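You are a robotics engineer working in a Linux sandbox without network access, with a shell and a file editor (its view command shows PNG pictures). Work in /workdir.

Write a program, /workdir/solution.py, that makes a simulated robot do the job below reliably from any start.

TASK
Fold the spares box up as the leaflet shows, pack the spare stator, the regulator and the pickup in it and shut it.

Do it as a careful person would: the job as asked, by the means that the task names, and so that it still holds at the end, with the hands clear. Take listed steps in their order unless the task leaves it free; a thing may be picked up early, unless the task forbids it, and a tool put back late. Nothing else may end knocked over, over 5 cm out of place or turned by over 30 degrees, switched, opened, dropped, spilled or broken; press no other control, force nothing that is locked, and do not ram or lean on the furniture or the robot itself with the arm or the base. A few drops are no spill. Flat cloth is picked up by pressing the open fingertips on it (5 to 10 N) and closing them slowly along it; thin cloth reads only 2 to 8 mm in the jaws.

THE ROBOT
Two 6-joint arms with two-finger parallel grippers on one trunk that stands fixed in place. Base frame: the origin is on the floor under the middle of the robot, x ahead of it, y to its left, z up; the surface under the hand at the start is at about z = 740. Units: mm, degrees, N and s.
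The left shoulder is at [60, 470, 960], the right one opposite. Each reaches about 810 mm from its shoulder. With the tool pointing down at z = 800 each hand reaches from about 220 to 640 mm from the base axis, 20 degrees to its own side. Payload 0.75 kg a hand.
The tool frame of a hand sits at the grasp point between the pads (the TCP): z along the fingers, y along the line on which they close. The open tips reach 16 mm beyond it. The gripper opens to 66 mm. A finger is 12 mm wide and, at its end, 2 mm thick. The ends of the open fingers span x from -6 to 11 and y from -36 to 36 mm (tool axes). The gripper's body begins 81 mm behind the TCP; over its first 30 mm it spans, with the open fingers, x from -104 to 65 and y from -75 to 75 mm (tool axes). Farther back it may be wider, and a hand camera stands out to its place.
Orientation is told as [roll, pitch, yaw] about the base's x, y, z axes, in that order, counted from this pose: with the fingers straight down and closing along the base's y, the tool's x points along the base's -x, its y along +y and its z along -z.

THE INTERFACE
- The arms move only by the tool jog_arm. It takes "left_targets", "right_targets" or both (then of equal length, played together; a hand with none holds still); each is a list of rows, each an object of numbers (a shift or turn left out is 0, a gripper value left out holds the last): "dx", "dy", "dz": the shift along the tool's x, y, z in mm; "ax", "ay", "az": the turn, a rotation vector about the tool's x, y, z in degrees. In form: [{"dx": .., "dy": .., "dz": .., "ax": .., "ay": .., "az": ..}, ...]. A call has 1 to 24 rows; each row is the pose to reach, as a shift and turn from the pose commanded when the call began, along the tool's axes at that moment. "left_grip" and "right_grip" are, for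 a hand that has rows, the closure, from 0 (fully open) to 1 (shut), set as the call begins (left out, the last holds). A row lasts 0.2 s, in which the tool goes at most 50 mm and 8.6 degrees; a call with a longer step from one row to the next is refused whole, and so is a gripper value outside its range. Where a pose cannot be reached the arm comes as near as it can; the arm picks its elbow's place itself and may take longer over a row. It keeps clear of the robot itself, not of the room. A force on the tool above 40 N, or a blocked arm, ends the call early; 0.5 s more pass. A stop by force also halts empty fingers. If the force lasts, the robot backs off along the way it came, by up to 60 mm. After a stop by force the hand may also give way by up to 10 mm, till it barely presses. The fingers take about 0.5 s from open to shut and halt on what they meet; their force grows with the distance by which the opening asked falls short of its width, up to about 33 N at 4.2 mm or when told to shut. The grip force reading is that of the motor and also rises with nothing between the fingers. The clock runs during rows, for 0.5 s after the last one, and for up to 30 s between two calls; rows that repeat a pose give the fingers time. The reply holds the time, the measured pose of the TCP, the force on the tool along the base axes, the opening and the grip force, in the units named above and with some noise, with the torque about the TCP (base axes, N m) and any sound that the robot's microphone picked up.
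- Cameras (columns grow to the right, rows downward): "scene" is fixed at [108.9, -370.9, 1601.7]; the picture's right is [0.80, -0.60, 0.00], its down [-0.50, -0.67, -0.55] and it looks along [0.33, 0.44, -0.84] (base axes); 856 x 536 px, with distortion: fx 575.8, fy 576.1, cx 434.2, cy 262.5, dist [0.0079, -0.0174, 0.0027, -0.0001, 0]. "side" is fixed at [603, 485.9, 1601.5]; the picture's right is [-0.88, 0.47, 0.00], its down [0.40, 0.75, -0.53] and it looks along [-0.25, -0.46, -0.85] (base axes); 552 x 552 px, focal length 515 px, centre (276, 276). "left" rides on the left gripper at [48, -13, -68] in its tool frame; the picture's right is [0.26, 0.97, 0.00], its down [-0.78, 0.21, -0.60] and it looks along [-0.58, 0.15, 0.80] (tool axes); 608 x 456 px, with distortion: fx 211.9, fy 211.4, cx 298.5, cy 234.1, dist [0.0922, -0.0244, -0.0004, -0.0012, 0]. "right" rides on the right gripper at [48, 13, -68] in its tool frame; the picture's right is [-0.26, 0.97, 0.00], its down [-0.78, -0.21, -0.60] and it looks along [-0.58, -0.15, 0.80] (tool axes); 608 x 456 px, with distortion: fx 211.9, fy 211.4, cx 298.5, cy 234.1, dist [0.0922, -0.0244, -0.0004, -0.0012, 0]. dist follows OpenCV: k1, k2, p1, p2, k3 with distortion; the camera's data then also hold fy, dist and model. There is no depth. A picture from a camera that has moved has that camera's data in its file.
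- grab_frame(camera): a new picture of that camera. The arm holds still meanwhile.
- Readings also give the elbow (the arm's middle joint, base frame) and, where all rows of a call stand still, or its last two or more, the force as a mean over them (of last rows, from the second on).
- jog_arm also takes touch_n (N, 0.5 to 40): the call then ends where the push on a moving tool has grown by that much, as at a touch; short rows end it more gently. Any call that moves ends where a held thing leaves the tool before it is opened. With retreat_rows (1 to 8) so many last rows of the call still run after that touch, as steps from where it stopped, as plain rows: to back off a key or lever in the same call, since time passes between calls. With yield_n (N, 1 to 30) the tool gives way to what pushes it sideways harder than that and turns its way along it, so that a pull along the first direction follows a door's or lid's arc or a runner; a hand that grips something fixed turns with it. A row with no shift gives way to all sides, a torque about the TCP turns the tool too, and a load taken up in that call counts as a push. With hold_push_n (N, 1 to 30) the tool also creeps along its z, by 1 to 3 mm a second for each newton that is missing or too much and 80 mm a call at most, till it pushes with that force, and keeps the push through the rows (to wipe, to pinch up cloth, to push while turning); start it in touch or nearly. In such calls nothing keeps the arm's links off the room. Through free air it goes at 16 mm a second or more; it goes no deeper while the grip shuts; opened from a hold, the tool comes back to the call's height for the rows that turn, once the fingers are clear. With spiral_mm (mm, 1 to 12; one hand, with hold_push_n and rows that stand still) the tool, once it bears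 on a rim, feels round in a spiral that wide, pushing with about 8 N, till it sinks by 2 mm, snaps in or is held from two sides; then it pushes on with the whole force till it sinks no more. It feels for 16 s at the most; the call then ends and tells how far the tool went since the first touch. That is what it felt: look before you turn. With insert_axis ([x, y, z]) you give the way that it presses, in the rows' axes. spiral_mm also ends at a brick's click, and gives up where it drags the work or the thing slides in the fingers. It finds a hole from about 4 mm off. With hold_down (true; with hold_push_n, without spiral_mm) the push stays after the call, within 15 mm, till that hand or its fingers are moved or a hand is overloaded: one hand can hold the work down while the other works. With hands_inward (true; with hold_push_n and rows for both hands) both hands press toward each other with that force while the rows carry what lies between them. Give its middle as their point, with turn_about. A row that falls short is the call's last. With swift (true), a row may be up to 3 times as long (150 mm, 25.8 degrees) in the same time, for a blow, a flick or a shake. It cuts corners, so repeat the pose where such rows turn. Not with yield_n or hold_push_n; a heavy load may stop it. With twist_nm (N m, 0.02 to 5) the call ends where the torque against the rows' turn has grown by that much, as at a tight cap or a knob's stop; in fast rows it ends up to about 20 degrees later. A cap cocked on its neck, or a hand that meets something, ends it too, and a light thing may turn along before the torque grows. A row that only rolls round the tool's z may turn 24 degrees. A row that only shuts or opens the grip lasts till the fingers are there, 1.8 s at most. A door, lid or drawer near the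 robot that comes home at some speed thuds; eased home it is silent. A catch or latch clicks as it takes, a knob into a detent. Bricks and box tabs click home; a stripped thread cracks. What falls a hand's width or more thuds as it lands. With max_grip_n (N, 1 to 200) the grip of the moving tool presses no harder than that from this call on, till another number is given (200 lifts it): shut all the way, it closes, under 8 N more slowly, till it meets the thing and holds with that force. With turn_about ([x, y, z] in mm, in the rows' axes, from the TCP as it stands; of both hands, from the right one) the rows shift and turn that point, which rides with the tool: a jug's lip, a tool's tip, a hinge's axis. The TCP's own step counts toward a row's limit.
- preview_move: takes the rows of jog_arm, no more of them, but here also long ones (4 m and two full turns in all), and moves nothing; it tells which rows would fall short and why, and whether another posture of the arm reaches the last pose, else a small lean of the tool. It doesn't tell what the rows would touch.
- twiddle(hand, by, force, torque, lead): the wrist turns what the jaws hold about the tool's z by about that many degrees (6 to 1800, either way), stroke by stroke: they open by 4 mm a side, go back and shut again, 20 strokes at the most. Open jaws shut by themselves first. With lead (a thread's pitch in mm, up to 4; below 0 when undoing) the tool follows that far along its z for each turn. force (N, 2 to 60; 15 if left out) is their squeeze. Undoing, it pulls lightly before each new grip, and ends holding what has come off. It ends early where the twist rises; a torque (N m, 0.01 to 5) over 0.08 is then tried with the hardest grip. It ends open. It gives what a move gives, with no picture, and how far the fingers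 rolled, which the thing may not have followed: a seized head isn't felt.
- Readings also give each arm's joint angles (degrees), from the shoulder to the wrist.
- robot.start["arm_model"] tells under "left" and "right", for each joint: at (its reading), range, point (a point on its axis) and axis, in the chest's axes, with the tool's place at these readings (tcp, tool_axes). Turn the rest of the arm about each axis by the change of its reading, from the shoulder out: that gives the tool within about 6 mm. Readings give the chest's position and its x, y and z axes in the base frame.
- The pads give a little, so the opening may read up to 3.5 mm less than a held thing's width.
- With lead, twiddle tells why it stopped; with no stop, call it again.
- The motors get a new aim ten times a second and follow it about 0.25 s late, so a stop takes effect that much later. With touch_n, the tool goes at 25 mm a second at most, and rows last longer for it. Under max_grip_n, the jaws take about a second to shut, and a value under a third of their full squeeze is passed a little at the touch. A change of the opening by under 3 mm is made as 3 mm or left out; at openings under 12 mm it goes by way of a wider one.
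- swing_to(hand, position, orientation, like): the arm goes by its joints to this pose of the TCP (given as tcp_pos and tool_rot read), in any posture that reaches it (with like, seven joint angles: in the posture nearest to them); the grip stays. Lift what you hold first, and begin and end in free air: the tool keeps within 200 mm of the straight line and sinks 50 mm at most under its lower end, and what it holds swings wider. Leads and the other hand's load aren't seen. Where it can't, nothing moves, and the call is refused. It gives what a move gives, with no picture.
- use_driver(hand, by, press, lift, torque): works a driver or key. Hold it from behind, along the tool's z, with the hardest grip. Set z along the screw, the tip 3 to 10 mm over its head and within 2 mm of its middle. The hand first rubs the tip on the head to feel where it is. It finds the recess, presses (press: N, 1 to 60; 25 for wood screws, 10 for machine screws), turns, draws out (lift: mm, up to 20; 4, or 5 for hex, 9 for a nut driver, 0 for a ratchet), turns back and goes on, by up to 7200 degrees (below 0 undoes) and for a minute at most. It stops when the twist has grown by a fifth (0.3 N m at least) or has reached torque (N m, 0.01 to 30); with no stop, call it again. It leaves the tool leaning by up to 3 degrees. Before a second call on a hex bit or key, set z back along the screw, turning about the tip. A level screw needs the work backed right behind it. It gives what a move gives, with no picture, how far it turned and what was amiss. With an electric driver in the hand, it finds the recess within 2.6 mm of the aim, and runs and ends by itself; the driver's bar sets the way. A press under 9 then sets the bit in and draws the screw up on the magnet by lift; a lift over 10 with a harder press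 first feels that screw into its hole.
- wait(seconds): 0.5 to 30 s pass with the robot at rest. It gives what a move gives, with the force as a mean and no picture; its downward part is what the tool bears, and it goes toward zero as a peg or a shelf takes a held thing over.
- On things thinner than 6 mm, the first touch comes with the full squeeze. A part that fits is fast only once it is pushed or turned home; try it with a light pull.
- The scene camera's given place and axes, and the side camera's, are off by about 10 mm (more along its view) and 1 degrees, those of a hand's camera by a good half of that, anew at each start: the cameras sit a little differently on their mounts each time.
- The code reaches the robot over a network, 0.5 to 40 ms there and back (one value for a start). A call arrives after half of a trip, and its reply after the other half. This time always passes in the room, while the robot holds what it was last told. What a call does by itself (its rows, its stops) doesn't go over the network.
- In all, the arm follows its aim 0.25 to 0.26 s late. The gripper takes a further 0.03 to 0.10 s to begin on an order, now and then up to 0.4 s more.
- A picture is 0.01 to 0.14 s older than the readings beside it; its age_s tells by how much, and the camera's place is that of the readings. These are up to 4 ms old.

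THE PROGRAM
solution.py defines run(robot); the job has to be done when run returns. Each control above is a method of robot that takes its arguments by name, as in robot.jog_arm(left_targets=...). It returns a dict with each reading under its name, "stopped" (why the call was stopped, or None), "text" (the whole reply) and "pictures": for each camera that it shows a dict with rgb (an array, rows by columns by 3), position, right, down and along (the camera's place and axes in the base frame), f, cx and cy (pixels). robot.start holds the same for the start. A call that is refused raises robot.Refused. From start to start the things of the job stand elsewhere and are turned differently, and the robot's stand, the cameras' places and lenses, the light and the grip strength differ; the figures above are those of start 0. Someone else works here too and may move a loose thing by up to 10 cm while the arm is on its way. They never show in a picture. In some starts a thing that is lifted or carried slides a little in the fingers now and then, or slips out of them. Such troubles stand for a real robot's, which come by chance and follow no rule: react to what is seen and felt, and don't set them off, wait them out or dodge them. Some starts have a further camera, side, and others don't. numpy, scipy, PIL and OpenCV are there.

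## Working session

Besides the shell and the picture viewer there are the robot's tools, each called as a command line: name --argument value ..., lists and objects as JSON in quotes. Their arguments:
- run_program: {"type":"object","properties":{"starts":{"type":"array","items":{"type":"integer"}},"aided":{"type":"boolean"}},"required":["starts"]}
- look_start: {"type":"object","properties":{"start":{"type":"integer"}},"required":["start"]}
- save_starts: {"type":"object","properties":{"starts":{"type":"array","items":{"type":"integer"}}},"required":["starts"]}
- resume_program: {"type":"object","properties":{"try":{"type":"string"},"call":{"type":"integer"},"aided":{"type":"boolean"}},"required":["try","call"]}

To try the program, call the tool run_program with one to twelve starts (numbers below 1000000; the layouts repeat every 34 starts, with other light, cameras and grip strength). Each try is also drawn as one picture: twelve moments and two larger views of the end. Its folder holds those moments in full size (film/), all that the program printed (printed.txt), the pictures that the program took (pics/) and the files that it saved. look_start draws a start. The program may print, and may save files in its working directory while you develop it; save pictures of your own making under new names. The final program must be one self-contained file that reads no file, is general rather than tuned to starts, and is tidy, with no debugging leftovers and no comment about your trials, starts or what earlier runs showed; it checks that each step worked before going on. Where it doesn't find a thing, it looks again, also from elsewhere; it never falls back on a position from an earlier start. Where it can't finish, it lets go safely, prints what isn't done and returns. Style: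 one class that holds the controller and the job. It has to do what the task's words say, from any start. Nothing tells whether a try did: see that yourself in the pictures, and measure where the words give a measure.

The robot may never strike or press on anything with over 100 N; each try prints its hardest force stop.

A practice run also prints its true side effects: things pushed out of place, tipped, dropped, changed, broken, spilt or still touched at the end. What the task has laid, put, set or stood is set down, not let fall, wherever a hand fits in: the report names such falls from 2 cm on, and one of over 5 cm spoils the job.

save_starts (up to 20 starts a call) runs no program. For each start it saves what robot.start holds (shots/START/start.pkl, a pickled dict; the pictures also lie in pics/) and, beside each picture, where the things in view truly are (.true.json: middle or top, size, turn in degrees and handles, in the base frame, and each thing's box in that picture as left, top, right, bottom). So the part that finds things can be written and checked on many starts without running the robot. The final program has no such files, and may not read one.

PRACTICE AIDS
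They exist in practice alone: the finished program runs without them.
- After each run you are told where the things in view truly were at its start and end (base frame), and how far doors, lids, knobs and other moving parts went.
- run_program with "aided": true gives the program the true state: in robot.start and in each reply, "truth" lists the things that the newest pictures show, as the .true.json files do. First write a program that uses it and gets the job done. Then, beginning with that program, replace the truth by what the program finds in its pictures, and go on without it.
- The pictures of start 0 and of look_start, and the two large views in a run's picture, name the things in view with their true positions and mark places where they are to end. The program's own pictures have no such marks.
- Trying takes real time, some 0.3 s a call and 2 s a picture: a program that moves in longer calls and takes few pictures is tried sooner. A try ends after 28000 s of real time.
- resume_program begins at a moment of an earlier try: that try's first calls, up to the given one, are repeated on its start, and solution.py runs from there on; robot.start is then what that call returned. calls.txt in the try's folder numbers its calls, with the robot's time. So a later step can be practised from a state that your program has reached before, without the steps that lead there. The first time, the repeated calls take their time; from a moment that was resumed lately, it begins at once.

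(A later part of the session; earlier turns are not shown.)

View /workdir/m101_right2.png

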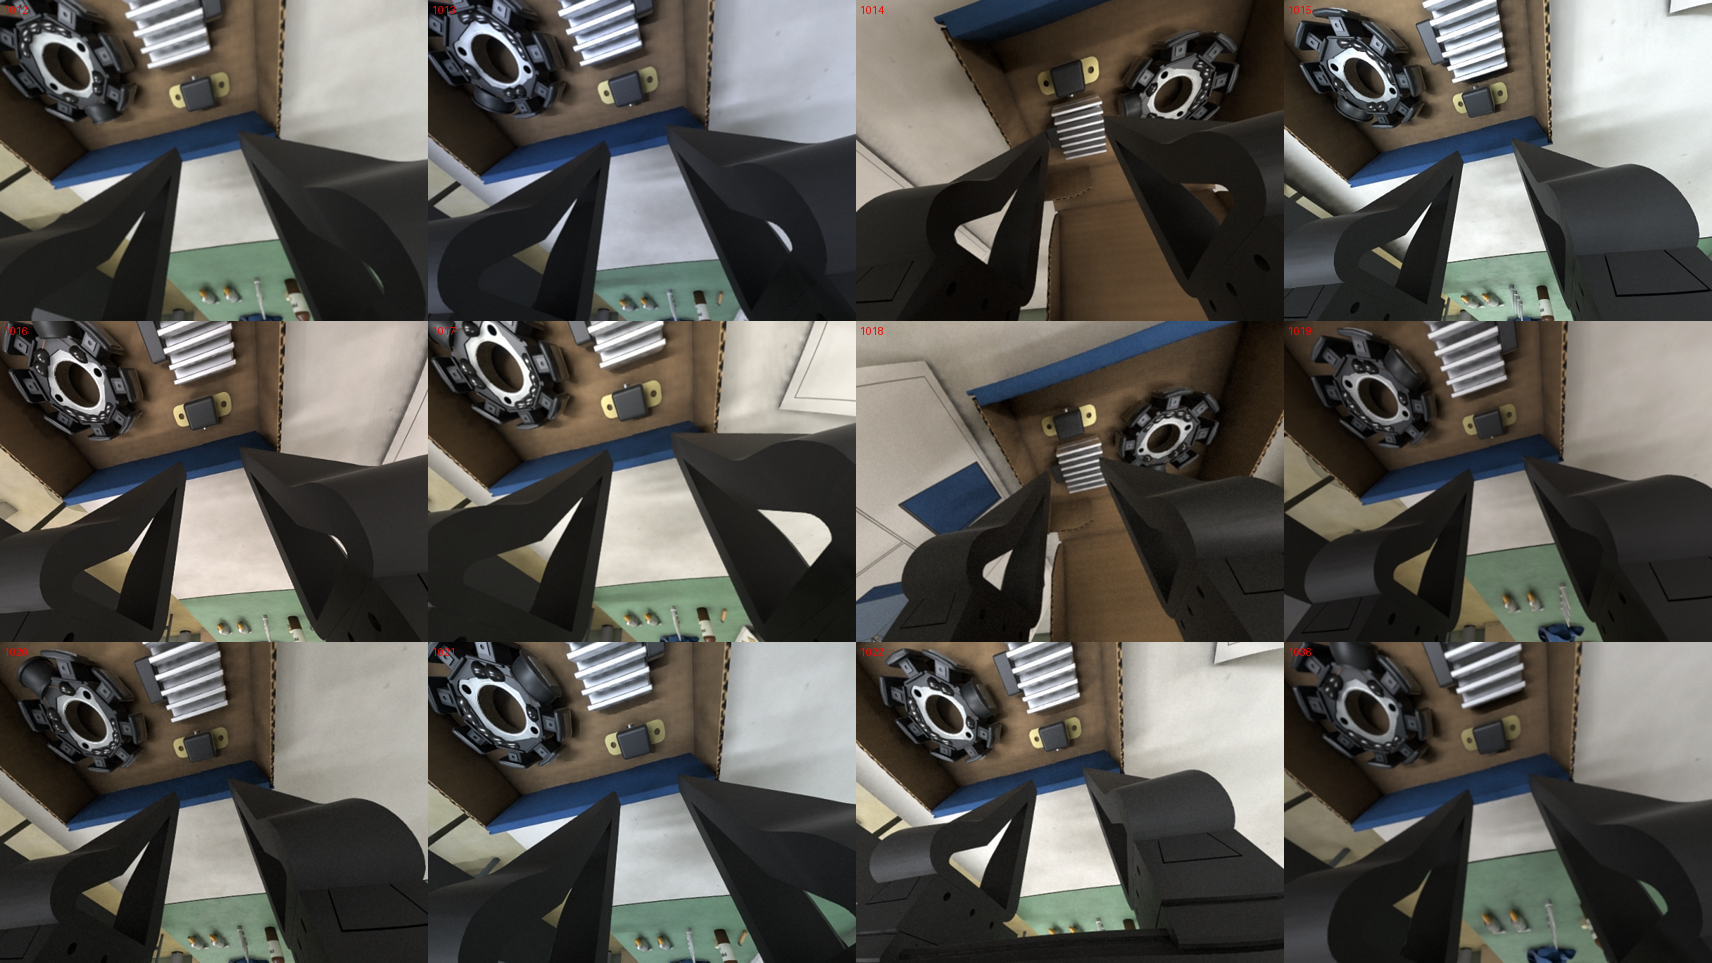

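View /workdir/m101_end.png

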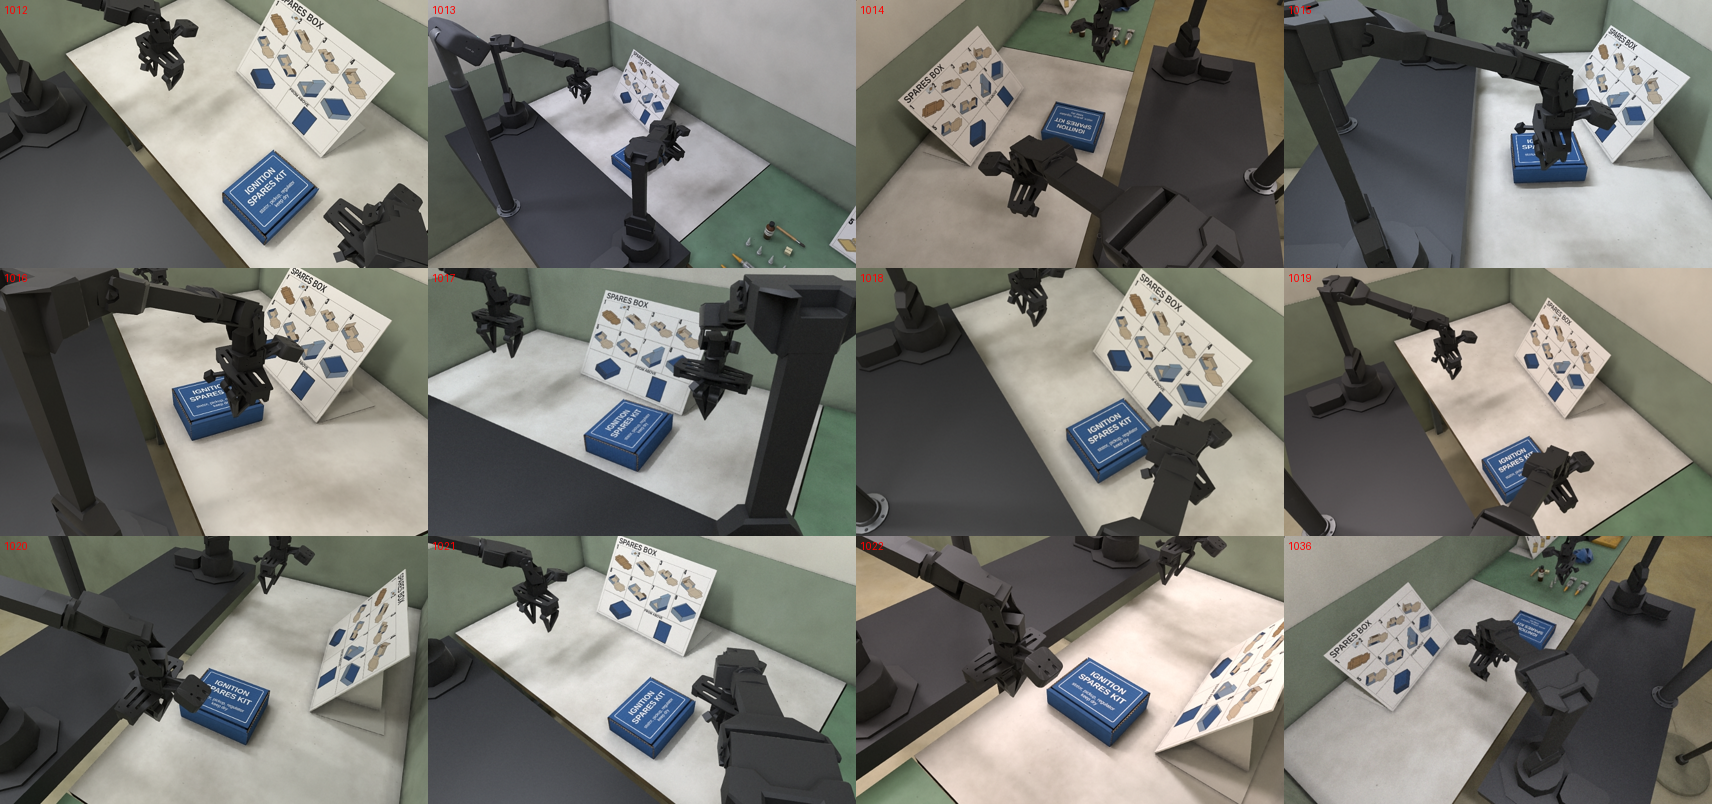

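run_program --starts '[1023,1024,1025,1026,1027,1028,1029,1030,1031,1032,1033,1034]'

```text
start 1023: the program ran to its end; ended at 1304 s after 876 calls; force stops 0; side effects: none; picture: runs/102_start1023/film.png
truly, at the start (base frame, mm): spares box middle [406.0, 130.0, 741.0], turned 35.0 degrees; spare stator middle [509.0, -146.0, 753.0], turned -3.0 degrees; spares box inside top [405.0, 131.0, 743.0], turned 35.0 degrees; regulator middle [347.0, -235.0, 751.0], turned -127.0 degrees; pickup middle [326.0, -104.0, 750.0], turned 15.0 degrees; spares box left front ear middle [364.0, -24.0, 741.0], turned to -0.0 degrees (shut 90.0, open 0.0); spares box left side middle [306.0, 60.0, 741.0], turned to 0.0 degrees (shut 90.0, open 0.0); spares box inner wall middle [497.0, -2.0, 741.0], turned to -0.0 degrees (shut 90.0, open 0.0); spares box left back ear middle [248.0, 144.0, 741.0], turned to 0.0 degrees (shut 90.0, open 0.0); spares box wall top middle [481.0, 22.0, 741.0], turned to -0.0 degrees (shut 90.0, open 0.0); spares box front wall middle [464.0, 46.0, 741.0], turned to -0.0 degrees (shut 90.0, open 0.0); spares box back wall middle [348.0, 214.0, 741.0], turned to -0.0 degrees (shut 90.0, open 0.0); spares box left lid wing middle [199.0, 233.0, 741.0], turned to 0.0 degrees (shut 90.0, open 0.0); spares box lid middle [293.0, 294.0, 741.0], turned to -0.0 degrees (shut 90.0, open 0.0); spares box right side middle [507.0, 199.0, 741.0], turned to 0.0 degrees (shut 90.0, open 0.0); spares box right back ear middle [449.0, 283.0, 741.0], turned to 0.0 degrees (shut 90.0, open 0.0)
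truly, at the end (base frame, mm): spares box middle [389.0, -82.0, 741.0], turned 3.0 degrees; spares box inside top [388.0, -80.0, 743.0], turned 3.0 degrees; spares box wall top middle [393.0, -155.0, 793.0], turned to 80.5 degrees (shut 90.0, open 0.0); spares box front wall middle [393.0, -159.0, 767.0], turned to 89.5 degrees (shut 90.0, open 0.0); spares box inner wall middle [392.0, -152.0, 769.0], turned to 98.6 degrees (shut 90.0, open 0.0); spares box lid flap middle [392.0, -147.0, 767.0], turned to 85.5 degrees (shut 90.0, open 0.0); spares box lid middle [388.0, -75.0, 790.0], turned to 94.3 degrees (shut 90.0, open 0.0); spares box left side middle [292.0, -87.0, 767.0], turned to 89.8 degrees (shut 90.0, open 0.0); spares box left lid wing middle [296.0, -83.0, 771.0], turned to 88.0 degrees (shut 90.0, open 0.0); spares box right lid wing middle [481.0, -72.0, 770.0], turned to 88.2 degrees (shut 90.0, open 0.0); spares box right side middle [485.0, -77.0, 767.0], turned to 89.7 degrees (shut 90.0, open 0.0); spares box back wall middle [384.0, -5.0, 767.0], turned to 87.6 degrees (shut 90.0, open 0.0); nozzle cap middle [376.0, -604.0, 757.0], turned 93.0 degrees; nozzle cap middle [310.0, -604.0, 757.0], turned 90.0 degrees; nozzle middle [460.0, -595.0, 764.0], turned 90.0 degrees; nozzle middle [460.0, -645.0, 764.0], turned 90.0 degrees
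truly, parts that move: spares box left front ear turns from 90 (shut) to 0 (open) degrees: -0 at the start, -78.9 to 163.5 on the way, 89.6 at the end; spares box left side turns from 90 (shut) to 0 (open) degrees: 0 at the start, 0 to 161.8 on the way, 89.8 at the end; spares box inner wall turns from 90 (shut) to 0 (open) degrees: -0 at the start, -0 to 109.7 on the way, 98.6 at the end; spares box left back ear turns from 90 (shut) to 0 (open) degrees: 0 at the start, -78.9 to 163.9 on the way, 89.5 at the end; spares box wall top turns from 90 (shut) to 0 (open) degrees: -0 at the start, -0.6 to 98.4 on the way, 80.5 at the end; spares box front wall turns from 90 (shut) to 0 (open) degrees: -0 at the start, -2.9 to 90.6 on the way, 89.5 at the end; spares box back wall turns from 90 (shut) to 0 (open) degrees: -0 at the start, -2.8 to 90.5 on the way, 87.6 at the end; spares box left lid wing turns from 90 (shut) to 0 (open) degrees: 0 at the start, 0 to 172 on the way, 88 at the end
Trying to shut the box: the lid isn't down.
Trying to shut the box: the flap doesn't go in.
The box is folded, packed and shut.

start 1024: the program ran to its end; ended at 1203 s after 872 calls; force stops 0; side effects: none; picture: runs/102_start1024/film.png
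truly, at the start (base frame, mm): spares box middle [413.0, 64.0, 741.0], turned 14.0 degrees; spare stator middle [529.0, -360.0, 753.0], turned -163.0 degrees; spares box inside top [413.0, 65.0, 743.0], turned 14.0 degrees; regulator middle [338.0, -348.0, 751.0], turned -132.0 degrees; pickup middle [296.0, -166.0, 750.0], turned 2.0 degrees; spares box left side middle [295.0, 33.0, 741.0], turned to 0.0 degrees (shut 90.0, open 0.0); spares box left front ear middle [321.0, -66.0, 741.0], turned to -0.0 degrees (shut 90.0, open 0.0); spares box front wall middle [439.0, -36.0, 741.0], turned to -0.0 degrees (shut 90.0, open 0.0); spares box wall top middle [446.0, -64.0, 741.0], turned to -0.0 degrees (shut 90.0, open 0.0); spares box left back ear middle [270.0, 132.0, 741.0], turned to 0.0 degrees (shut 90.0, open 0.0); spares box inner wall middle [453.0, -91.0, 741.0], turned to -0.0 degrees (shut 90.0, open 0.0); spares box back wall middle [388.0, 163.0, 741.0], turned to -0.0 degrees (shut 90.0, open 0.0); spares box right side middle [532.0, 94.0, 741.0], turned to 0.0 degrees (shut 90.0, open 0.0); spares box right front ear middle [557.0, -6.0, 741.0], turned to -0.0 degrees (shut 90.0, open 0.0); spares box right back ear middle [507.0, 192.0, 741.0], turned to 0.0 degrees (shut 90.0, open 0.0); spares box left lid wing middle [255.0, 232.0, 741.0], turned to 0.0 degrees (shut 90.0, open 0.0)
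truly, at the end (base frame, mm): spares box middle [382.0, -91.0, 741.0], turned 1.0 degrees; spares box inside top [382.0, -89.0, 743.0], turned 1.0 degrees; spares box wall top middle [384.0, -164.0, 793.0], turned to 81.1 degrees (shut 90.0, open 0.0); spares box front wall middle [384.0, -167.0, 767.0], turned to 89.5 degrees (shut 90.0, open 0.0); spares box lid flap middle [383.0, -156.0, 774.0], turned to 88.0 degrees (shut 90.0, open 0.0); spares box inner wall middle [384.0, -160.0, 768.0], turned to 98.0 degrees (shut 90.0, open 0.0); spares box lid middle [382.0, -83.0, 794.0], turned to 91.5 degrees (shut 90.0, open 0.0); spares box left lid wing middle [291.0, -89.0, 774.0], turned to 93.2 degrees (shut 90.0, open 0.0); spares box left side middle [286.0, -93.0, 767.0], turned to 89.9 degrees (shut 90.0, open 0.0); spares box right lid wing middle [474.0, -85.0, 774.0], turned to 89.0 degrees (shut 90.0, open 0.0); spares box right side middle [479.0, -89.0, 767.0], turned to 89.8 degrees (shut 90.0, open 0.0); spares box back wall middle [380.0, -13.0, 767.0], turned to 87.4 degrees (shut 90.0, open 0.0); nozzle cap middle [310.0, -704.0, 757.0], turned 90.0 degrees; nozzle cap middle [376.0, -704.0, 757.0], turned 93.0 degrees; nozzle middle [460.0, -695.0, 764.0], turned 90.0 degrees
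truly, parts that move: spares box left side turns from 90 (shut) to 0 (open) degrees: 0 at the start, 0 to 161.5 on the way, 89.9 at the end; spares box left front ear turns from 90 (shut) to 0 (open) degrees: -0 at the start, -78.9 to 163.5 on the way, 89.6 at the end; spares box front wall turns from 90 (shut) to 0 (open) degrees: -0 at the start, -2.1 to 90.6 on the way, 89.5 at the end; spares box wall top turns from 90 (shut) to 0 (open) degrees: -0 at the start, -0.6 to 98.5 on the way, 81.1 at the end; spares box left back ear turns from 90 (shut) to 0 (open) degrees: 0 at the start, -78.9 to 162.9 on the way, 89.4 at the end; spares box inner wall turns from 90 (shut) to 0 (open) degrees: -0 at the start, -1.6 to 110.6 on the way, 98 at the end; spares box back wall turns from 90 (shut) to 0 (open) degrees: -0 at the start, -2.2 to 90.5 on the way, 87.4 at the end; spares box right side turns from 90 (shut) to 0 (open) degrees: 0 at the start, 0 to 161.3 on the way, 89.8 at the end
Trying to pack the stator: the jaws missed the stator.
The box is folded, packed and shut.

start 1025: the program ran to its end; ended at 1271 s after 883 calls; force stops 0; side effects: none; picture: runs/102_start1025/film.png
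truly, at the start (base frame, mm): spares box middle [319.0, 71.0, 741.0], turned 8.0 degrees; spare stator middle [540.0, -284.0, 753.0], turned 108.0 degrees; spares box inside top [318.0, 73.0, 743.0], turned 8.0 degrees; regulator middle [420.0, -217.0, 751.0], turned -24.0 degrees; pickup middle [379.0, -342.0, 750.0], turned 74.0 degrees; spares box front wall middle [332.0, -30.0, 741.0], turned to -0.0 degrees (shut 90.0, open 0.0); spares box left side middle [198.0, 55.0, 741.0], turned to -0.0 degrees (shut 90.0, open 0.0); spares box wall top middle [336.0, -59.0, 741.0], turned to -0.0 degrees (shut 90.0, open 0.0); spares box left front ear middle [211.0, -47.0, 741.0], turned to -0.0 degrees (shut 90.0, open 0.0); spares box inner wall middle [340.0, -87.0, 741.0], turned to -0.0 degrees (shut 90.0, open 0.0); spares box back wall middle [305.0, 172.0, 741.0], turned to -0.0 degrees (shut 90.0, open 0.0); spares box left back ear middle [184.0, 156.0, 741.0], turned to 0.0 degrees (shut 90.0, open 0.0); spares box right side middle [440.0, 87.0, 741.0], turned to 0.0 degrees (shut 90.0, open 0.0); spares box right front ear middle [453.0, -14.0, 741.0], turned to -0.0 degrees (shut 90.0, open 0.0); spares box right back ear middle [426.0, 188.0, 741.0], turned to 0.0 degrees (shut 90.0, open 0.0); spares box lid middle [292.0, 268.0, 741.0], turned to 0.0 degrees (shut 90.0, open 0.0)
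truly, at the end (base frame, mm): spares box middle [389.0, -80.0, 741.0], turned 2.0 degrees; spares box inside top [389.0, -78.0, 743.0], turned 2.0 degrees; spares box wall top middle [392.0, -154.0, 793.0], turned to 83.6 degrees (shut 90.0, open 0.0); spares box front wall middle [392.0, -157.0, 767.0], turned to 89.5 degrees (shut 90.0, open 0.0); spares box inner wall middle [392.0, -150.0, 768.0], turned to 95.5 degrees (shut 90.0, open 0.0); spares box lid flap middle [392.0, -145.0, 766.0], turned to 85.1 degrees (shut 90.0, open 0.0); spares box lid middle [389.0, -73.0, 790.0], turned to 94.7 degrees (shut 90.0, open 0.0); spares box left side middle [292.0, -84.0, 767.0], turned to 89.8 degrees (shut 90.0, open 0.0); spares box left lid wing middle [296.0, -79.0, 770.0], turned to 88.0 degrees (shut 90.0, open 0.0); spares box right lid wing middle [481.0, -72.0, 770.0], turned to 88.0 degrees (shut 90.0, open 0.0); spares box right side middle [486.0, -76.0, 767.0], turned to 89.7 degrees (shut 90.0, open 0.0); spares box back wall middle [386.0, -3.0, 767.0], turned to 87.7 degrees (shut 90.0, open 0.0); nozzle middle [410.0, -645.0, 764.0], turned 90.0 degrees; leaflet middle [723.0, 220.0, 873.0], turned -89.0 degrees; nozzle cap middle [326.0, -654.0, 757.0], turned 93.0 degrees; nozzle cap middle [260.0, -654.0, 757.0], turned 90.0 degrees
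truly, parts that move: spares box front wall turns from 90 (shut) to 0 (open) degrees: -0 at the start, -2.1 to 90.6 on the way, 89.5 at the end; spares box left side turns from 90 (shut) to 0 (open) degrees: -0 at the start, -0 to 161.4 on the way, 89.8 at the end; spares box wall top turns from 90 (shut) to 0 (open) degrees: -0 at the start, -0.4 to 98.5 on the way, 83.6 at the end; spares box left front ear turns from 90 (shut) to 0 (open) degrees: -0 at the start, -78.8 to 163.7 on the way, 89.6 at the end; spares box inner wall turns from 90 (shut) to 0 (open) degrees: -0 at the start, -0 to 108.9 on the way, 95.5 at the end; spares box back wall turns from 90 (shut) to 0 (open) degrees: -0 at the start, -3 to 90.5 on the way, 87.7 at the end; spares box left back ear turns from 90 (shut) to 0 (open) degrees: 0 at the start, -78.9 to 164 on the way, 89.5 at the end; spares box right side turns from 90 (shut) to 0 (open) degrees: 0 at the start, 0 to 161.1 on the way, 89.7 at the end
Trying to shut the box: the lid isn't down.
Trying to shut the box: the lid isn't down.
Trying to shut the box: the flap doesn't go in.
The box is folded, packed and shut.

start 1026: the program ran to its end; ended at 1235 s after 899 calls; force stops 0; side effects: none; picture: runs/102_start1026/film.png
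truly, at the start (base frame, mm): spares box middle [326.0, 153.0, 741.0], turned -13.0 degrees; spare stator middle [498.0, -229.0, 753.0], turned 180.0 degrees; spares box inside top [327.0, 155.0, 743.0], turned -13.0 degrees; regulator middle [517.0, -107.0, 751.0], turned -11.0 degrees; pickup middle [288.0, -97.0, 750.0], turned -65.0 degrees; spares box back wall middle [349.0, 253.0, 741.0], turned to -0.0 degrees (shut 90.0, open 0.0); spares box right side middle [446.0, 126.0, 741.0], turned to 0.0 degrees (shut 90.0, open 0.0); spares box right back ear middle [468.0, 225.0, 741.0], turned to 0.0 degrees (shut 90.0, open 0.0); spares box lid middle [371.0, 348.0, 741.0], turned to 0.0 degrees (shut 90.0, open 0.0); spares box front wall middle [304.0, 54.0, 741.0], turned to -0.0 degrees (shut 90.0, open 0.0); spares box right lid wing middle [480.0, 326.0, 741.0], turned to 0.0 degrees (shut 90.0, open 0.0); spares box left back ear middle [230.0, 280.0, 741.0], turned to 0.0 degrees (shut 90.0, open 0.0); spares box left side middle [207.0, 181.0, 741.0], turned to 0.0 degrees (shut 90.0, open 0.0); spares box right front ear middle [423.0, 26.0, 741.0], turned to -0.0 degrees (shut 90.0, open 0.0); spares box wall top middle [297.0, 25.0, 741.0], turned to -0.0 degrees (shut 90.0, open 0.0); nozzle middle [410.0, -695.0, 764.0], turned 90.0 degrees
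truly, at the end (base frame, mm): spares box middle [393.0, -93.0, 741.0], turned 2.0 degrees; spares box inside top [393.0, -92.0, 743.0], turned 2.0 degrees; spares box wall top middle [395.0, -167.0, 793.0], turned to 81.5 degrees (shut 90.0, open 0.0); spares box front wall middle [395.0, -170.0, 767.0], turned to 89.5 degrees (shut 90.0, open 0.0); spares box lid flap middle [395.0, -159.0, 772.0], turned to 87.5 degrees (shut 90.0, open 0.0); spares box inner wall middle [395.0, -163.0, 768.0], turned to 97.6 degrees (shut 90.0, open 0.0); spares box lid middle [392.0, -86.0, 793.0], turned to 92.1 degrees (shut 90.0, open 0.0); spares box left lid wing middle [300.0, -92.0, 774.0], turned to 88.1 degrees (shut 90.0, open 0.0); spares box left side middle [296.0, -96.0, 767.0], turned to 89.8 degrees (shut 90.0, open 0.0); spares box right lid wing middle [485.0, -87.0, 774.0], turned to 88.8 degrees (shut 90.0, open 0.0); spares box right side middle [489.0, -90.0, 767.0], turned to 89.6 degrees (shut 90.0, open 0.0); nozzle middle [410.0, -545.0, 764.0], turned 90.0 degrees; nozzle cap middle [326.0, -554.0, 757.0], turned 93.0 degrees; leaflet middle [663.0, 272.0, 873.0], turned -89.0 degrees; nozzle cap middle [260.0, -554.0, 757.0], turned 90.0 degrees; spares box back wall middle [390.0, -16.0, 767.0], turned to 87.5 degrees (shut 90.0, open 0.0)
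truly, parts that move: spares box back wall turns from 90 (shut) to 0 (open) degrees: -0 at the start, -3.3 to 90.5 on the way, 87.5 at the end; spares box right side turns from 90 (shut) to 0 (open) degrees: 0 at the start, 0 to 161 on the way, 89.6 at the end; spares box right back ear turns from 90 (shut) to 0 (open) degrees: 0 at the start, -77.8 to 164.7 on the way, 89.4 at the end; spares box lid turns from 90 (shut) to 0 (open) degrees: 0 at the start, -0.3 to 93.2 on the way, 92.1 at the end; spares box front wall turns from 90 (shut) to 0 (open) degrees: -0 at the start, -2.1 to 90.6 on the way, 89.5 at the end; spares box right lid wing turns from 90 (shut) to 0 (open) degrees: 0 at the start, 0 to 172 on the way, 88.8 at the end; spares box left back ear turns from 90 (shut) to 0 (open) degrees: 0 at the start, -78.9 to 163.3 on the way, 89.5 at the end; spares box left side turns from 90 (shut) to 0 (open) degrees: 0 at the start, 0 to 161.8 on the way, 89.8 at the end
Trying to move the pickup out of the way: the jaws missed the pickup.
The box is folded, packed and shut.

start 1027: the program ran to its end; ended at 1137 s after 812 calls; force stops 0; side effects: none; picture: runs/102_start1027/film.png
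truly, at the start (base frame, mm): spares box middle [334.0, 145.0, 741.0], turned -15.0 degrees; spare stator middle [537.0, -98.0, 753.0], turned 32.0 degrees; spares box inside top [334.0, 146.0, 743.0], turned -15.0 degrees; regulator middle [285.0, -112.0, 751.0], turned 88.0 degrees; pickup middle [372.0, -123.0, 750.0], turned -140.0 degrees; spares box back wall middle [359.0, 244.0, 741.0], turned to -0.0 degrees (shut 90.0, open 0.0); spares box front wall middle [308.0, 46.0, 741.0], turned to -0.0 degrees (shut 90.0, open 0.0); spares box left side middle [215.0, 175.0, 741.0], turned to 0.0 degrees (shut 90.0, open 0.0); spares box right side middle [452.0, 114.0, 741.0], turned to 0.0 degrees (shut 90.0, open 0.0); spares box wall top middle [301.0, 18.0, 741.0], turned to -0.0 degrees (shut 90.0, open 0.0); spares box left back ear middle [241.0, 274.0, 741.0], turned to 0.0 degrees (shut 90.0, open 0.0); spares box left front ear middle [190.0, 76.0, 741.0], turned to -0.0 degrees (shut 90.0, open 0.0); spares box right back ear middle [477.0, 213.0, 741.0], turned to 0.0 degrees (shut 90.0, open 0.0); spares box inner wall middle [294.0, -10.0, 741.0], turned to -0.0 degrees (shut 90.0, open 0.0); spares box right front ear middle [426.0, 15.0, 741.0], turned to -0.0 degrees (shut 90.0, open 0.0); spares box lid middle [384.0, 338.0, 741.0], turned to 0.0 degrees (shut 90.0, open 0.0)
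truly, at the end (base frame, mm): spares box middle [392.0, -95.0, 741.0], turned 1.0 degrees; spares box inside top [392.0, -93.0, 743.0], turned 1.0 degrees; spares box wall top middle [393.0, -168.0, 793.0], turned to 81.1 degrees (shut 90.0, open 0.0); spares box front wall middle [393.0, -172.0, 767.0], turned to 89.5 degrees (shut 90.0, open 0.0); spares box inner wall middle [393.0, -165.0, 768.0], turned to 98.0 degrees (shut 90.0, open 0.0); spares box lid flap middle [393.0, -160.0, 771.0], turned to 87.2 degrees (shut 90.0, open 0.0); spares box lid middle [392.0, -88.0, 792.0], turned to 92.5 degrees (shut 90.0, open 0.0); spares box left lid wing middle [299.0, -93.0, 773.0], turned to 88.0 degrees (shut 90.0, open 0.0); spares box left side middle [295.0, -97.0, 767.0], turned to 89.7 degrees (shut 90.0, open 0.0); spares box right lid wing middle [484.0, -89.0, 773.0], turned to 89.0 degrees (shut 90.0, open 0.0); spares box right side middle [489.0, -93.0, 767.0], turned to 89.8 degrees (shut 90.0, open 0.0); nozzle middle [410.0, -545.0, 764.0], turned 90.0 degrees; nozzle cap middle [326.0, -554.0, 757.0], turned 93.0 degrees; nozzle cap middle [260.0, -554.0, 757.0], turned 90.0 degrees; leaflet middle [674.0, 287.0, 873.0], turned -78.0 degrees; spares box back wall middle [391.0, -17.0, 767.0], turned to 87.5 degrees (shut 90.0, open 0.0)
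truly, parts that move: spares box back wall turns from 90 (shut) to 0 (open) degrees: -0 at the start, -3.6 to 90.5 on the way, 87.5 at the end; spares box front wall turns from 90 (shut) to 0 (open) degrees: -0 at the start, -2.6 to 90.6 on the way, 89.5 at the end; spares box left side turns from 90 (shut) to 0 (open) degrees: 0 at the start, 0 to 161.1 on the way, 89.7 at the end; spares box right side turns from 90 (shut) to 0 (open) degrees: 0 at the start, 0 to 161.2 on the way, 89.8 at the end; spares box wall top turns from 90 (shut) to 0 (open) degrees: -0 at the start, -0.6 to 98.4 on the way, 81.1 at the end; spares box left back ear turns from 90 (shut) to 0 (open) degrees: 0 at the start, -78.4 to 164.4 on the way, 89.4 at the end; spares box left front ear turns from 90 (shut) to 0 (open) degrees: -0 at the start, -78.4 to 164.2 on the way, 89.6 at the end; spares box right back ear turns from 90 (shut) to 0 (open) degrees: 0 at the start, -78.7 to 165 on the way, 89.5 at the end
The box is folded, packed and shut.

start 1028: the program ran to its end; ended at 1073 s after 759 calls; force stops 0; side effects: none; picture: runs/102_start1028/film.png
truly, at the start (base frame, mm): spares box middle [368.0, 165.0, 741.0], turned 15.0 degrees; spare stator middle [314.0, -234.0, 753.0], turned 27.0 degrees; spares box inside top [367.0, 167.0, 743.0], turned 15.0 degrees; regulator middle [380.0, -119.0, 751.0], turned -2.0 degrees; pickup middle [293.0, -90.0, 750.0], turned 114.0 degrees; spares box front wall middle [394.0, 66.0, 741.0], turned to -0.0 degrees (shut 90.0, open 0.0); spares box wall top middle [401.0, 38.0, 741.0], turned to -0.0 degrees (shut 90.0, open 0.0); spares box left front ear middle [276.0, 35.0, 741.0], turned to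 -0.0 degrees (shut 90.0, open 0.0); spares box inner wall middle [409.0, 11.0, 741.0], turned to -0.0 degrees (shut 90.0, open 0.0); spares box left side middle [250.0, 134.0, 741.0], turned to 0.0 degrees (shut 90.0, open 0.0); spares box right front ear middle [512.0, 97.0, 741.0], turned to -0.0 degrees (shut 90.0, open 0.0); spares box back wall middle [342.0, 264.0, 741.0], turned to -0.0 degrees (shut 90.0, open 0.0); spares box right side middle [486.0, 196.0, 741.0], turned to 0.0 degrees (shut 90.0, open 0.0); spares box left back ear middle [224.0, 232.0, 741.0], turned to 0.0 degrees (shut 90.0, open 0.0); spares box right back ear middle [460.0, 294.0, 741.0], turned to 0.0 degrees (shut 90.0, open 0.0); spares box lid middle [317.0, 358.0, 741.0], turned to 0.0 degrees (shut 90.0, open 0.0)
truly, at the end (base frame, mm): spares box middle [389.0, -82.0, 741.0], turned 1.0 degrees; spares box inside top [389.0, -81.0, 743.0], turned 1.0 degrees; spares box wall top middle [391.0, -156.0, 793.0], turned to 80.4 degrees (shut 90.0, open 0.0); spares box front wall middle [391.0, -159.0, 767.0], turned to 89.5 degrees (shut 90.0, open 0.0); spares box inner wall middle [390.0, -152.0, 769.0], turned to 98.7 degrees (shut 90.0, open 0.0); spares box lid flap middle [390.0, -148.0, 771.0], turned to 87.1 degrees (shut 90.0, open 0.0); spares box lid middle [389.0, -75.0, 792.0], turned to 92.6 degrees (shut 90.0, open 0.0); spares box left lid wing middle [296.0, -81.0, 773.0], turned to 89.0 degrees (shut 90.0, open 0.0); spares box left side middle [292.0, -85.0, 767.0], turned to 89.5 degrees (shut 90.0, open 0.0); spares box right lid wing middle [481.0, -76.0, 773.0], turned to 88.9 degrees (shut 90.0, open 0.0); spares box right side middle [486.0, -80.0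, 767.0], turned to 89.5 degrees (shut 90.0, open 0.0); spares box back wall middle [387.0, -5.0, 767.0], turned to 87.5 degrees (shut 90.0, open 0.0); nozzle middle [410.0, -595.0, 764.0], turned 90.0 degrees; nozzle cap middle [326.0, -604.0, 757.0], turned 93.0 degrees; primer bottle middle [495.0, -625.0, 785.0], turned -90.0 degrees; nozzle middle [410.0, -645.0, 764.0], turned 90.0 degrees
truly, parts that move: spares box front wall turns from 90 (shut) to 0 (open) degrees: -0 at the start, -3.2 to 90.6 on the way, 89.5 at the end; spares box wall top turns from 90 (shut) to 0 (open) degrees: -0 at the start, -0.5 to 98.4 on the way, 80.4 at the end; spares box left front ear turns from 90 (shut) to 0 (open) degrees: -0 at the start, -78.9 to 163.4 on the way, 89.6 at the end; spares box inner wall turns from 90 (shut) to 0 (open) degrees: -0 at the start, -0 to 106.4 on the way, 98.7 at the end; spares box left side turns from 90 (shut) to 0 (open) degrees: 0 at the start, 0 to 161.8 on the way, 89.5 at the end; spares box right front ear turns from 90 (shut) to 0 (open) degrees: -0 at the start, -77.8 to 164.1 on the way, 89.6 at the end; spares box back wall turns from 90 (shut) to 0 (open) degrees: -0 at the start, -2.4 to 90.5 on the way, 87.5 at the end; spares box right side turns from 90 (shut) to 0 (open) degrees: 0 at the start, 0 to 160.9 on the way, 89.5 at the end
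The box is folded, packed and shut.

start 1029: the program ran to its end; ended at 1061 s after 761 calls; force stops 0; side effects: none; picture: runs/102_start1029/film.png
truly, at the start (base frame, mm): spares box middle [437.0, 87.0, 741.0], turned -6.0 degrees; spare stator middle [597.0, -216.0, 753.0], turned -112.0 degrees; spares box inside top [437.0, 88.0, 743.0], turned -6.0 degrees; regulator middle [446.0, -191.0, 751.0], turned -145.0 degrees; pickup middle [283.0, -268.0, 750.0], turned -61.0 degrees; spares box left front ear middle [305.0, -3.0, 741.0], turned to -0.0 degrees (shut 90.0, open 0.0); spares box left side middle [315.0, 99.0, 741.0], turned to 0.0 degrees (shut 90.0, open 0.0); spares box inner wall middle [420.0, -72.0, 741.0], turned to -0.0 degrees (shut 90.0, open 0.0); spares box left back ear middle [326.0, 200.0, 741.0], turned to 0.0 degrees (shut 90.0, open 0.0); spares box front wall middle [426.0, -15.0, 741.0], turned to -0.0 degrees (shut 90.0, open 0.0); spares box wall top middle [423.0, -44.0, 741.0], turned to -0.0 degrees (shut 90.0, open 0.0); spares box back wall middle [447.0, 188.0, 741.0], turned to -0.0 degrees (shut 90.0, open 0.0); spares box left lid wing middle [347.0, 299.0, 741.0], turned to 0.0 degrees (shut 90.0, open 0.0); spares box right front ear middle [548.0, -28.0, 741.0], turned to -0.0 degrees (shut 90.0, open 0.0); spares box right side middle [558.0, 74.0, 741.0], turned to 0.0 degrees (shut 90.0, open 0.0); spares box lid middle [457.0, 285.0, 741.0], turned to 0.0 degrees (shut 90.0, open 0.0)
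truly, at the end (base frame, mm): spares box middle [393.0, -81.0, 741.0], turned 2.0 degrees; spares box inside top [393.0, -79.0, 743.0], turned 2.0 degrees; spares box wall top middle [395.0, -155.0, 793.0], turned to 78.6 degrees (shut 90.0, open 0.0); spares box front wall middle [396.0, -158.0, 767.0], turned to 89.6 degrees (shut 90.0, open 0.0); spares box lid flap middle [395.0, -146.0, 774.0], turned to 88.1 degrees (shut 90.0, open 0.0); spares box inner wall middle [395.0, -151.0, 769.0], turned to 100.4 degrees (shut 90.0, open 0.0); spares box lid middle [393.0, -74.0, 794.0], turned to 91.5 degrees (shut 90.0, open 0.0); spares box left lid wing middle [301.0, -80.0, 774.0], turned to 89.0 degrees (shut 90.0, open 0.0); spares box left side middle [297.0, -84.0, 767.0], turned to 89.9 degrees (shut 90.0, open 0.0); spares box right lid wing middle [485.0, -75.0, 774.0], turned to 89.2 degrees (shut 90.0, open 0.0); spares box right side middle [490.0, -78.0, 767.0], turned to 89.8 degrees (shut 90.0, open 0.0); spares box back wall middle [391.0, -3.0, 767.0], turned to 87.4 degrees (shut 90.0, open 0.0); leaflet middle [705.0, 152.0, 873.0], turned -88.0 degrees; nozzle cap middle [376.0, -654.0, 757.0], turned 93.0 degrees; nozzle cap middle [310.0, -654.0, 757.0], turned 90.0 degrees; nozzle middle [460.0, -645.0, 764.0], turned 90.0 degrees
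truly, parts that move: spares box left front ear turns from 90 (shut) to 0 (open) degrees: -0 at the start, -78.9 to 163.8 on the way, 89.6 at the end; spares box left side turns from 90 (shut) to 0 (open) degrees: 0 at the start, 0 to 161.7 on the way, 89.9 at the end; spares box inner wall turns from 90 (shut) to 0 (open) degrees: -0 at the start, -1.8 to 112.8 on the way, 100.4 at the end; spares box left back ear turns from 90 (shut) to 0 (open) degrees: 0 at the start, -78.9 to 162 on the way, 89.4 at the end; spares box front wall turns from 90 (shut) to 0 (open) degrees: -0 at the start, -2.4 to 90.6 on the way, 89.6 at the end; spares box wall top turns from 90 (shut) to 0 (open) degrees: -0 at the start, -1.9 to 98.5 on the way, 78.6 at the end; spares box back wall turns from 90 (shut) to 0 (open) degrees: -0 at the start, -3 to 90.5 on the way, 87.4 at the end; spares box left lid wing turns from 90 (shut) to 0 (open) degrees: 0 at the start, 0 to 172 on the way, 89 at the end
The box is folded, packed and shut.

start 1030: the program ran to its end; ended at 1772 s after 1131 calls; force stops 0; side effects: none; picture: runs/102_start1030/film.png
truly, at the start (base frame, mm): spares box middle [402.0, 144.0, 741.0], turned -1.0 degrees; spare stator middle [562.0, -126.0, 753.0], turned 50.0 degrees; spares box inside top [402.0, 146.0, 743.0], turned -1.0 degrees; regulator middle [425.0, -99.0, 751.0], turned 68.0 degrees; pickup middle [337.0, -192.0, 750.0], turned 164.0 degrees; spares box left side middle [280.0, 146.0, 741.0], turned to 0.0 degrees (shut 90.0, open 0.0); spares box left front ear middle [278.0, 44.0, 741.0], turned to -0.0 degrees (shut 90.0, open 0.0); spares box inner wall middle [399.0, -16.0, 741.0], turned to -0.0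 degrees (shut 90.0, open 0.0); spares box wall top middle [400.0, 13.0, 741.0], turned to -0.0 degrees (shut 90.0, open 0.0); spares box left back ear middle [282.0, 248.0, 741.0], turned to 0.0 degrees (shut 90.0, open 0.0); spares box front wall middle [400.0, 42.0, 741.0], turned to -0.0 degrees (shut 90.0, open 0.0); spares box back wall middle [404.0, 246.0, 741.0], turned to -0.0 degrees (shut 90.0, open 0.0); spares box left lid wing middle [294.0, 348.0, 741.0], turned to 0.0 degrees (shut 90.0, open 0.0); spares box right side middle [524.0, 142.0, 741.0], turned to 0.0 degrees (shut 90.0, open 0.0); spares box right front ear middle [522.0, 39.0, 741.0], turned to -0.0 degrees (shut 90.0, open 0.0); spares box lid middle [406.0, 343.0, 741.0], turned to 0.0 degrees (shut 90.0, open 0.0)
truly, at the end (base frame, mm): spares box middle [388.0, -82.0, 741.0], turned 2.0 degrees; spares box inside top [388.0, -80.0, 743.0], turned 2.0 degrees; spares box wall top middle [390.0, -155.0, 793.0], turned to 80.6 degrees (shut 90.0, open 0.0); spares box front wall middle [390.0, -159.0, 767.0], turned to 89.5 degrees (shut 90.0, open 0.0); spares box lid flap middle [390.0, -147.0, 774.0], turned to 87.9 degrees (shut 90.0, open 0.0); spares box inner wall middle [390.0, -152.0, 769.0], turned to 98.5 degrees (shut 90.0, open 0.0); spares box lid middle [388.0, -75.0, 794.0], turned to 91.7 degrees (shut 90.0, open 0.0); spares box left lid wing middle [295.0, -81.0, 774.0], turned to 88.9 degrees (shut 90.0, open 0.0); spares box left side middle [291.0, -85.0, 767.0], turned to 89.9 degrees (shut 90.0, open 0.0); spares box right lid wing middle [480.0, -75.0, 774.0], turned to 89.0 degrees (shut 90.0, open 0.0); spares box right side middle [484.0, -79.0, 767.0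], turned to 89.8 degrees (shut 90.0, open 0.0); nozzle cap middle [376.0, -554.0, 757.0], turned 93.0 degrees; nozzle cap middle [310.0, -554.0, 757.0], turned 90.0 degrees; nozzle middle [460.0, -545.0, 764.0], turned 90.0 degrees; spares box back wall middle [385.0, -4.0, 767.0], turned to 87.4 degrees (shut 90.0, open 0.0); nozzle middle [460.0, -595.0, 764.0], turned 90.0 degrees
truly, parts that move: spares box left side turns from 90 (shut) to 0 (open) degrees: 0 at the start, 0 to 161.9 on the way, 89.9 at the end; spares box left front ear turns from 90 (shut) to 0 (open) degrees: -0 at the start, -78.9 to 161.5 on the way, 89.6 at the end; spares box inner wall turns from 90 (shut) to 0 (open) degrees: -0 at the start, -0 to 107.9 on the way, 98.5 at the end; spares box wall top turns from 90 (shut) to 0 (open) degrees: -0 at the start, -0.6 to 98.4 on the way, 80.6 at the end; spares box left back ear turns from 90 (shut) to 0 (open) degrees: 0 at the start, -78.9 to 163.7 on the way, 89.4 at the end; spares box front wall turns from 90 (shut) to 0 (open) degrees: -0 at the start, -5.2 to 90.6 on the way, 89.5 at the end; spares box back wall turns from 90 (shut) to 0 (open) degrees: -0 at the start, -2.1 to 90.5 on the way, 87.4 at the end; spares box left lid wing turns from 90 (shut) to 0 (open) degrees: 0 at the start, 0 to 172 on the way, 88.9 at the end
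Trying to move the regulator out of the way: the jaws missed the regulator.
Trying to pack the regulator: stopped in row 5 (right hand): the held thing left the tool; the commanded pose is now the measured one.
Trying to pack the regulator: not all parts are to be seen.
Trying to pack the regulator: not all parts are to be seen.
Trying to pack the regulator: not all parts are to be seen.
The box is folded, packed and shut.

start 1031: the program ran to its end; ended at 1171 s after 827 calls; force stops 1, the hardest at 40 N; side effects: none; picture: runs/102_start1031/film.png
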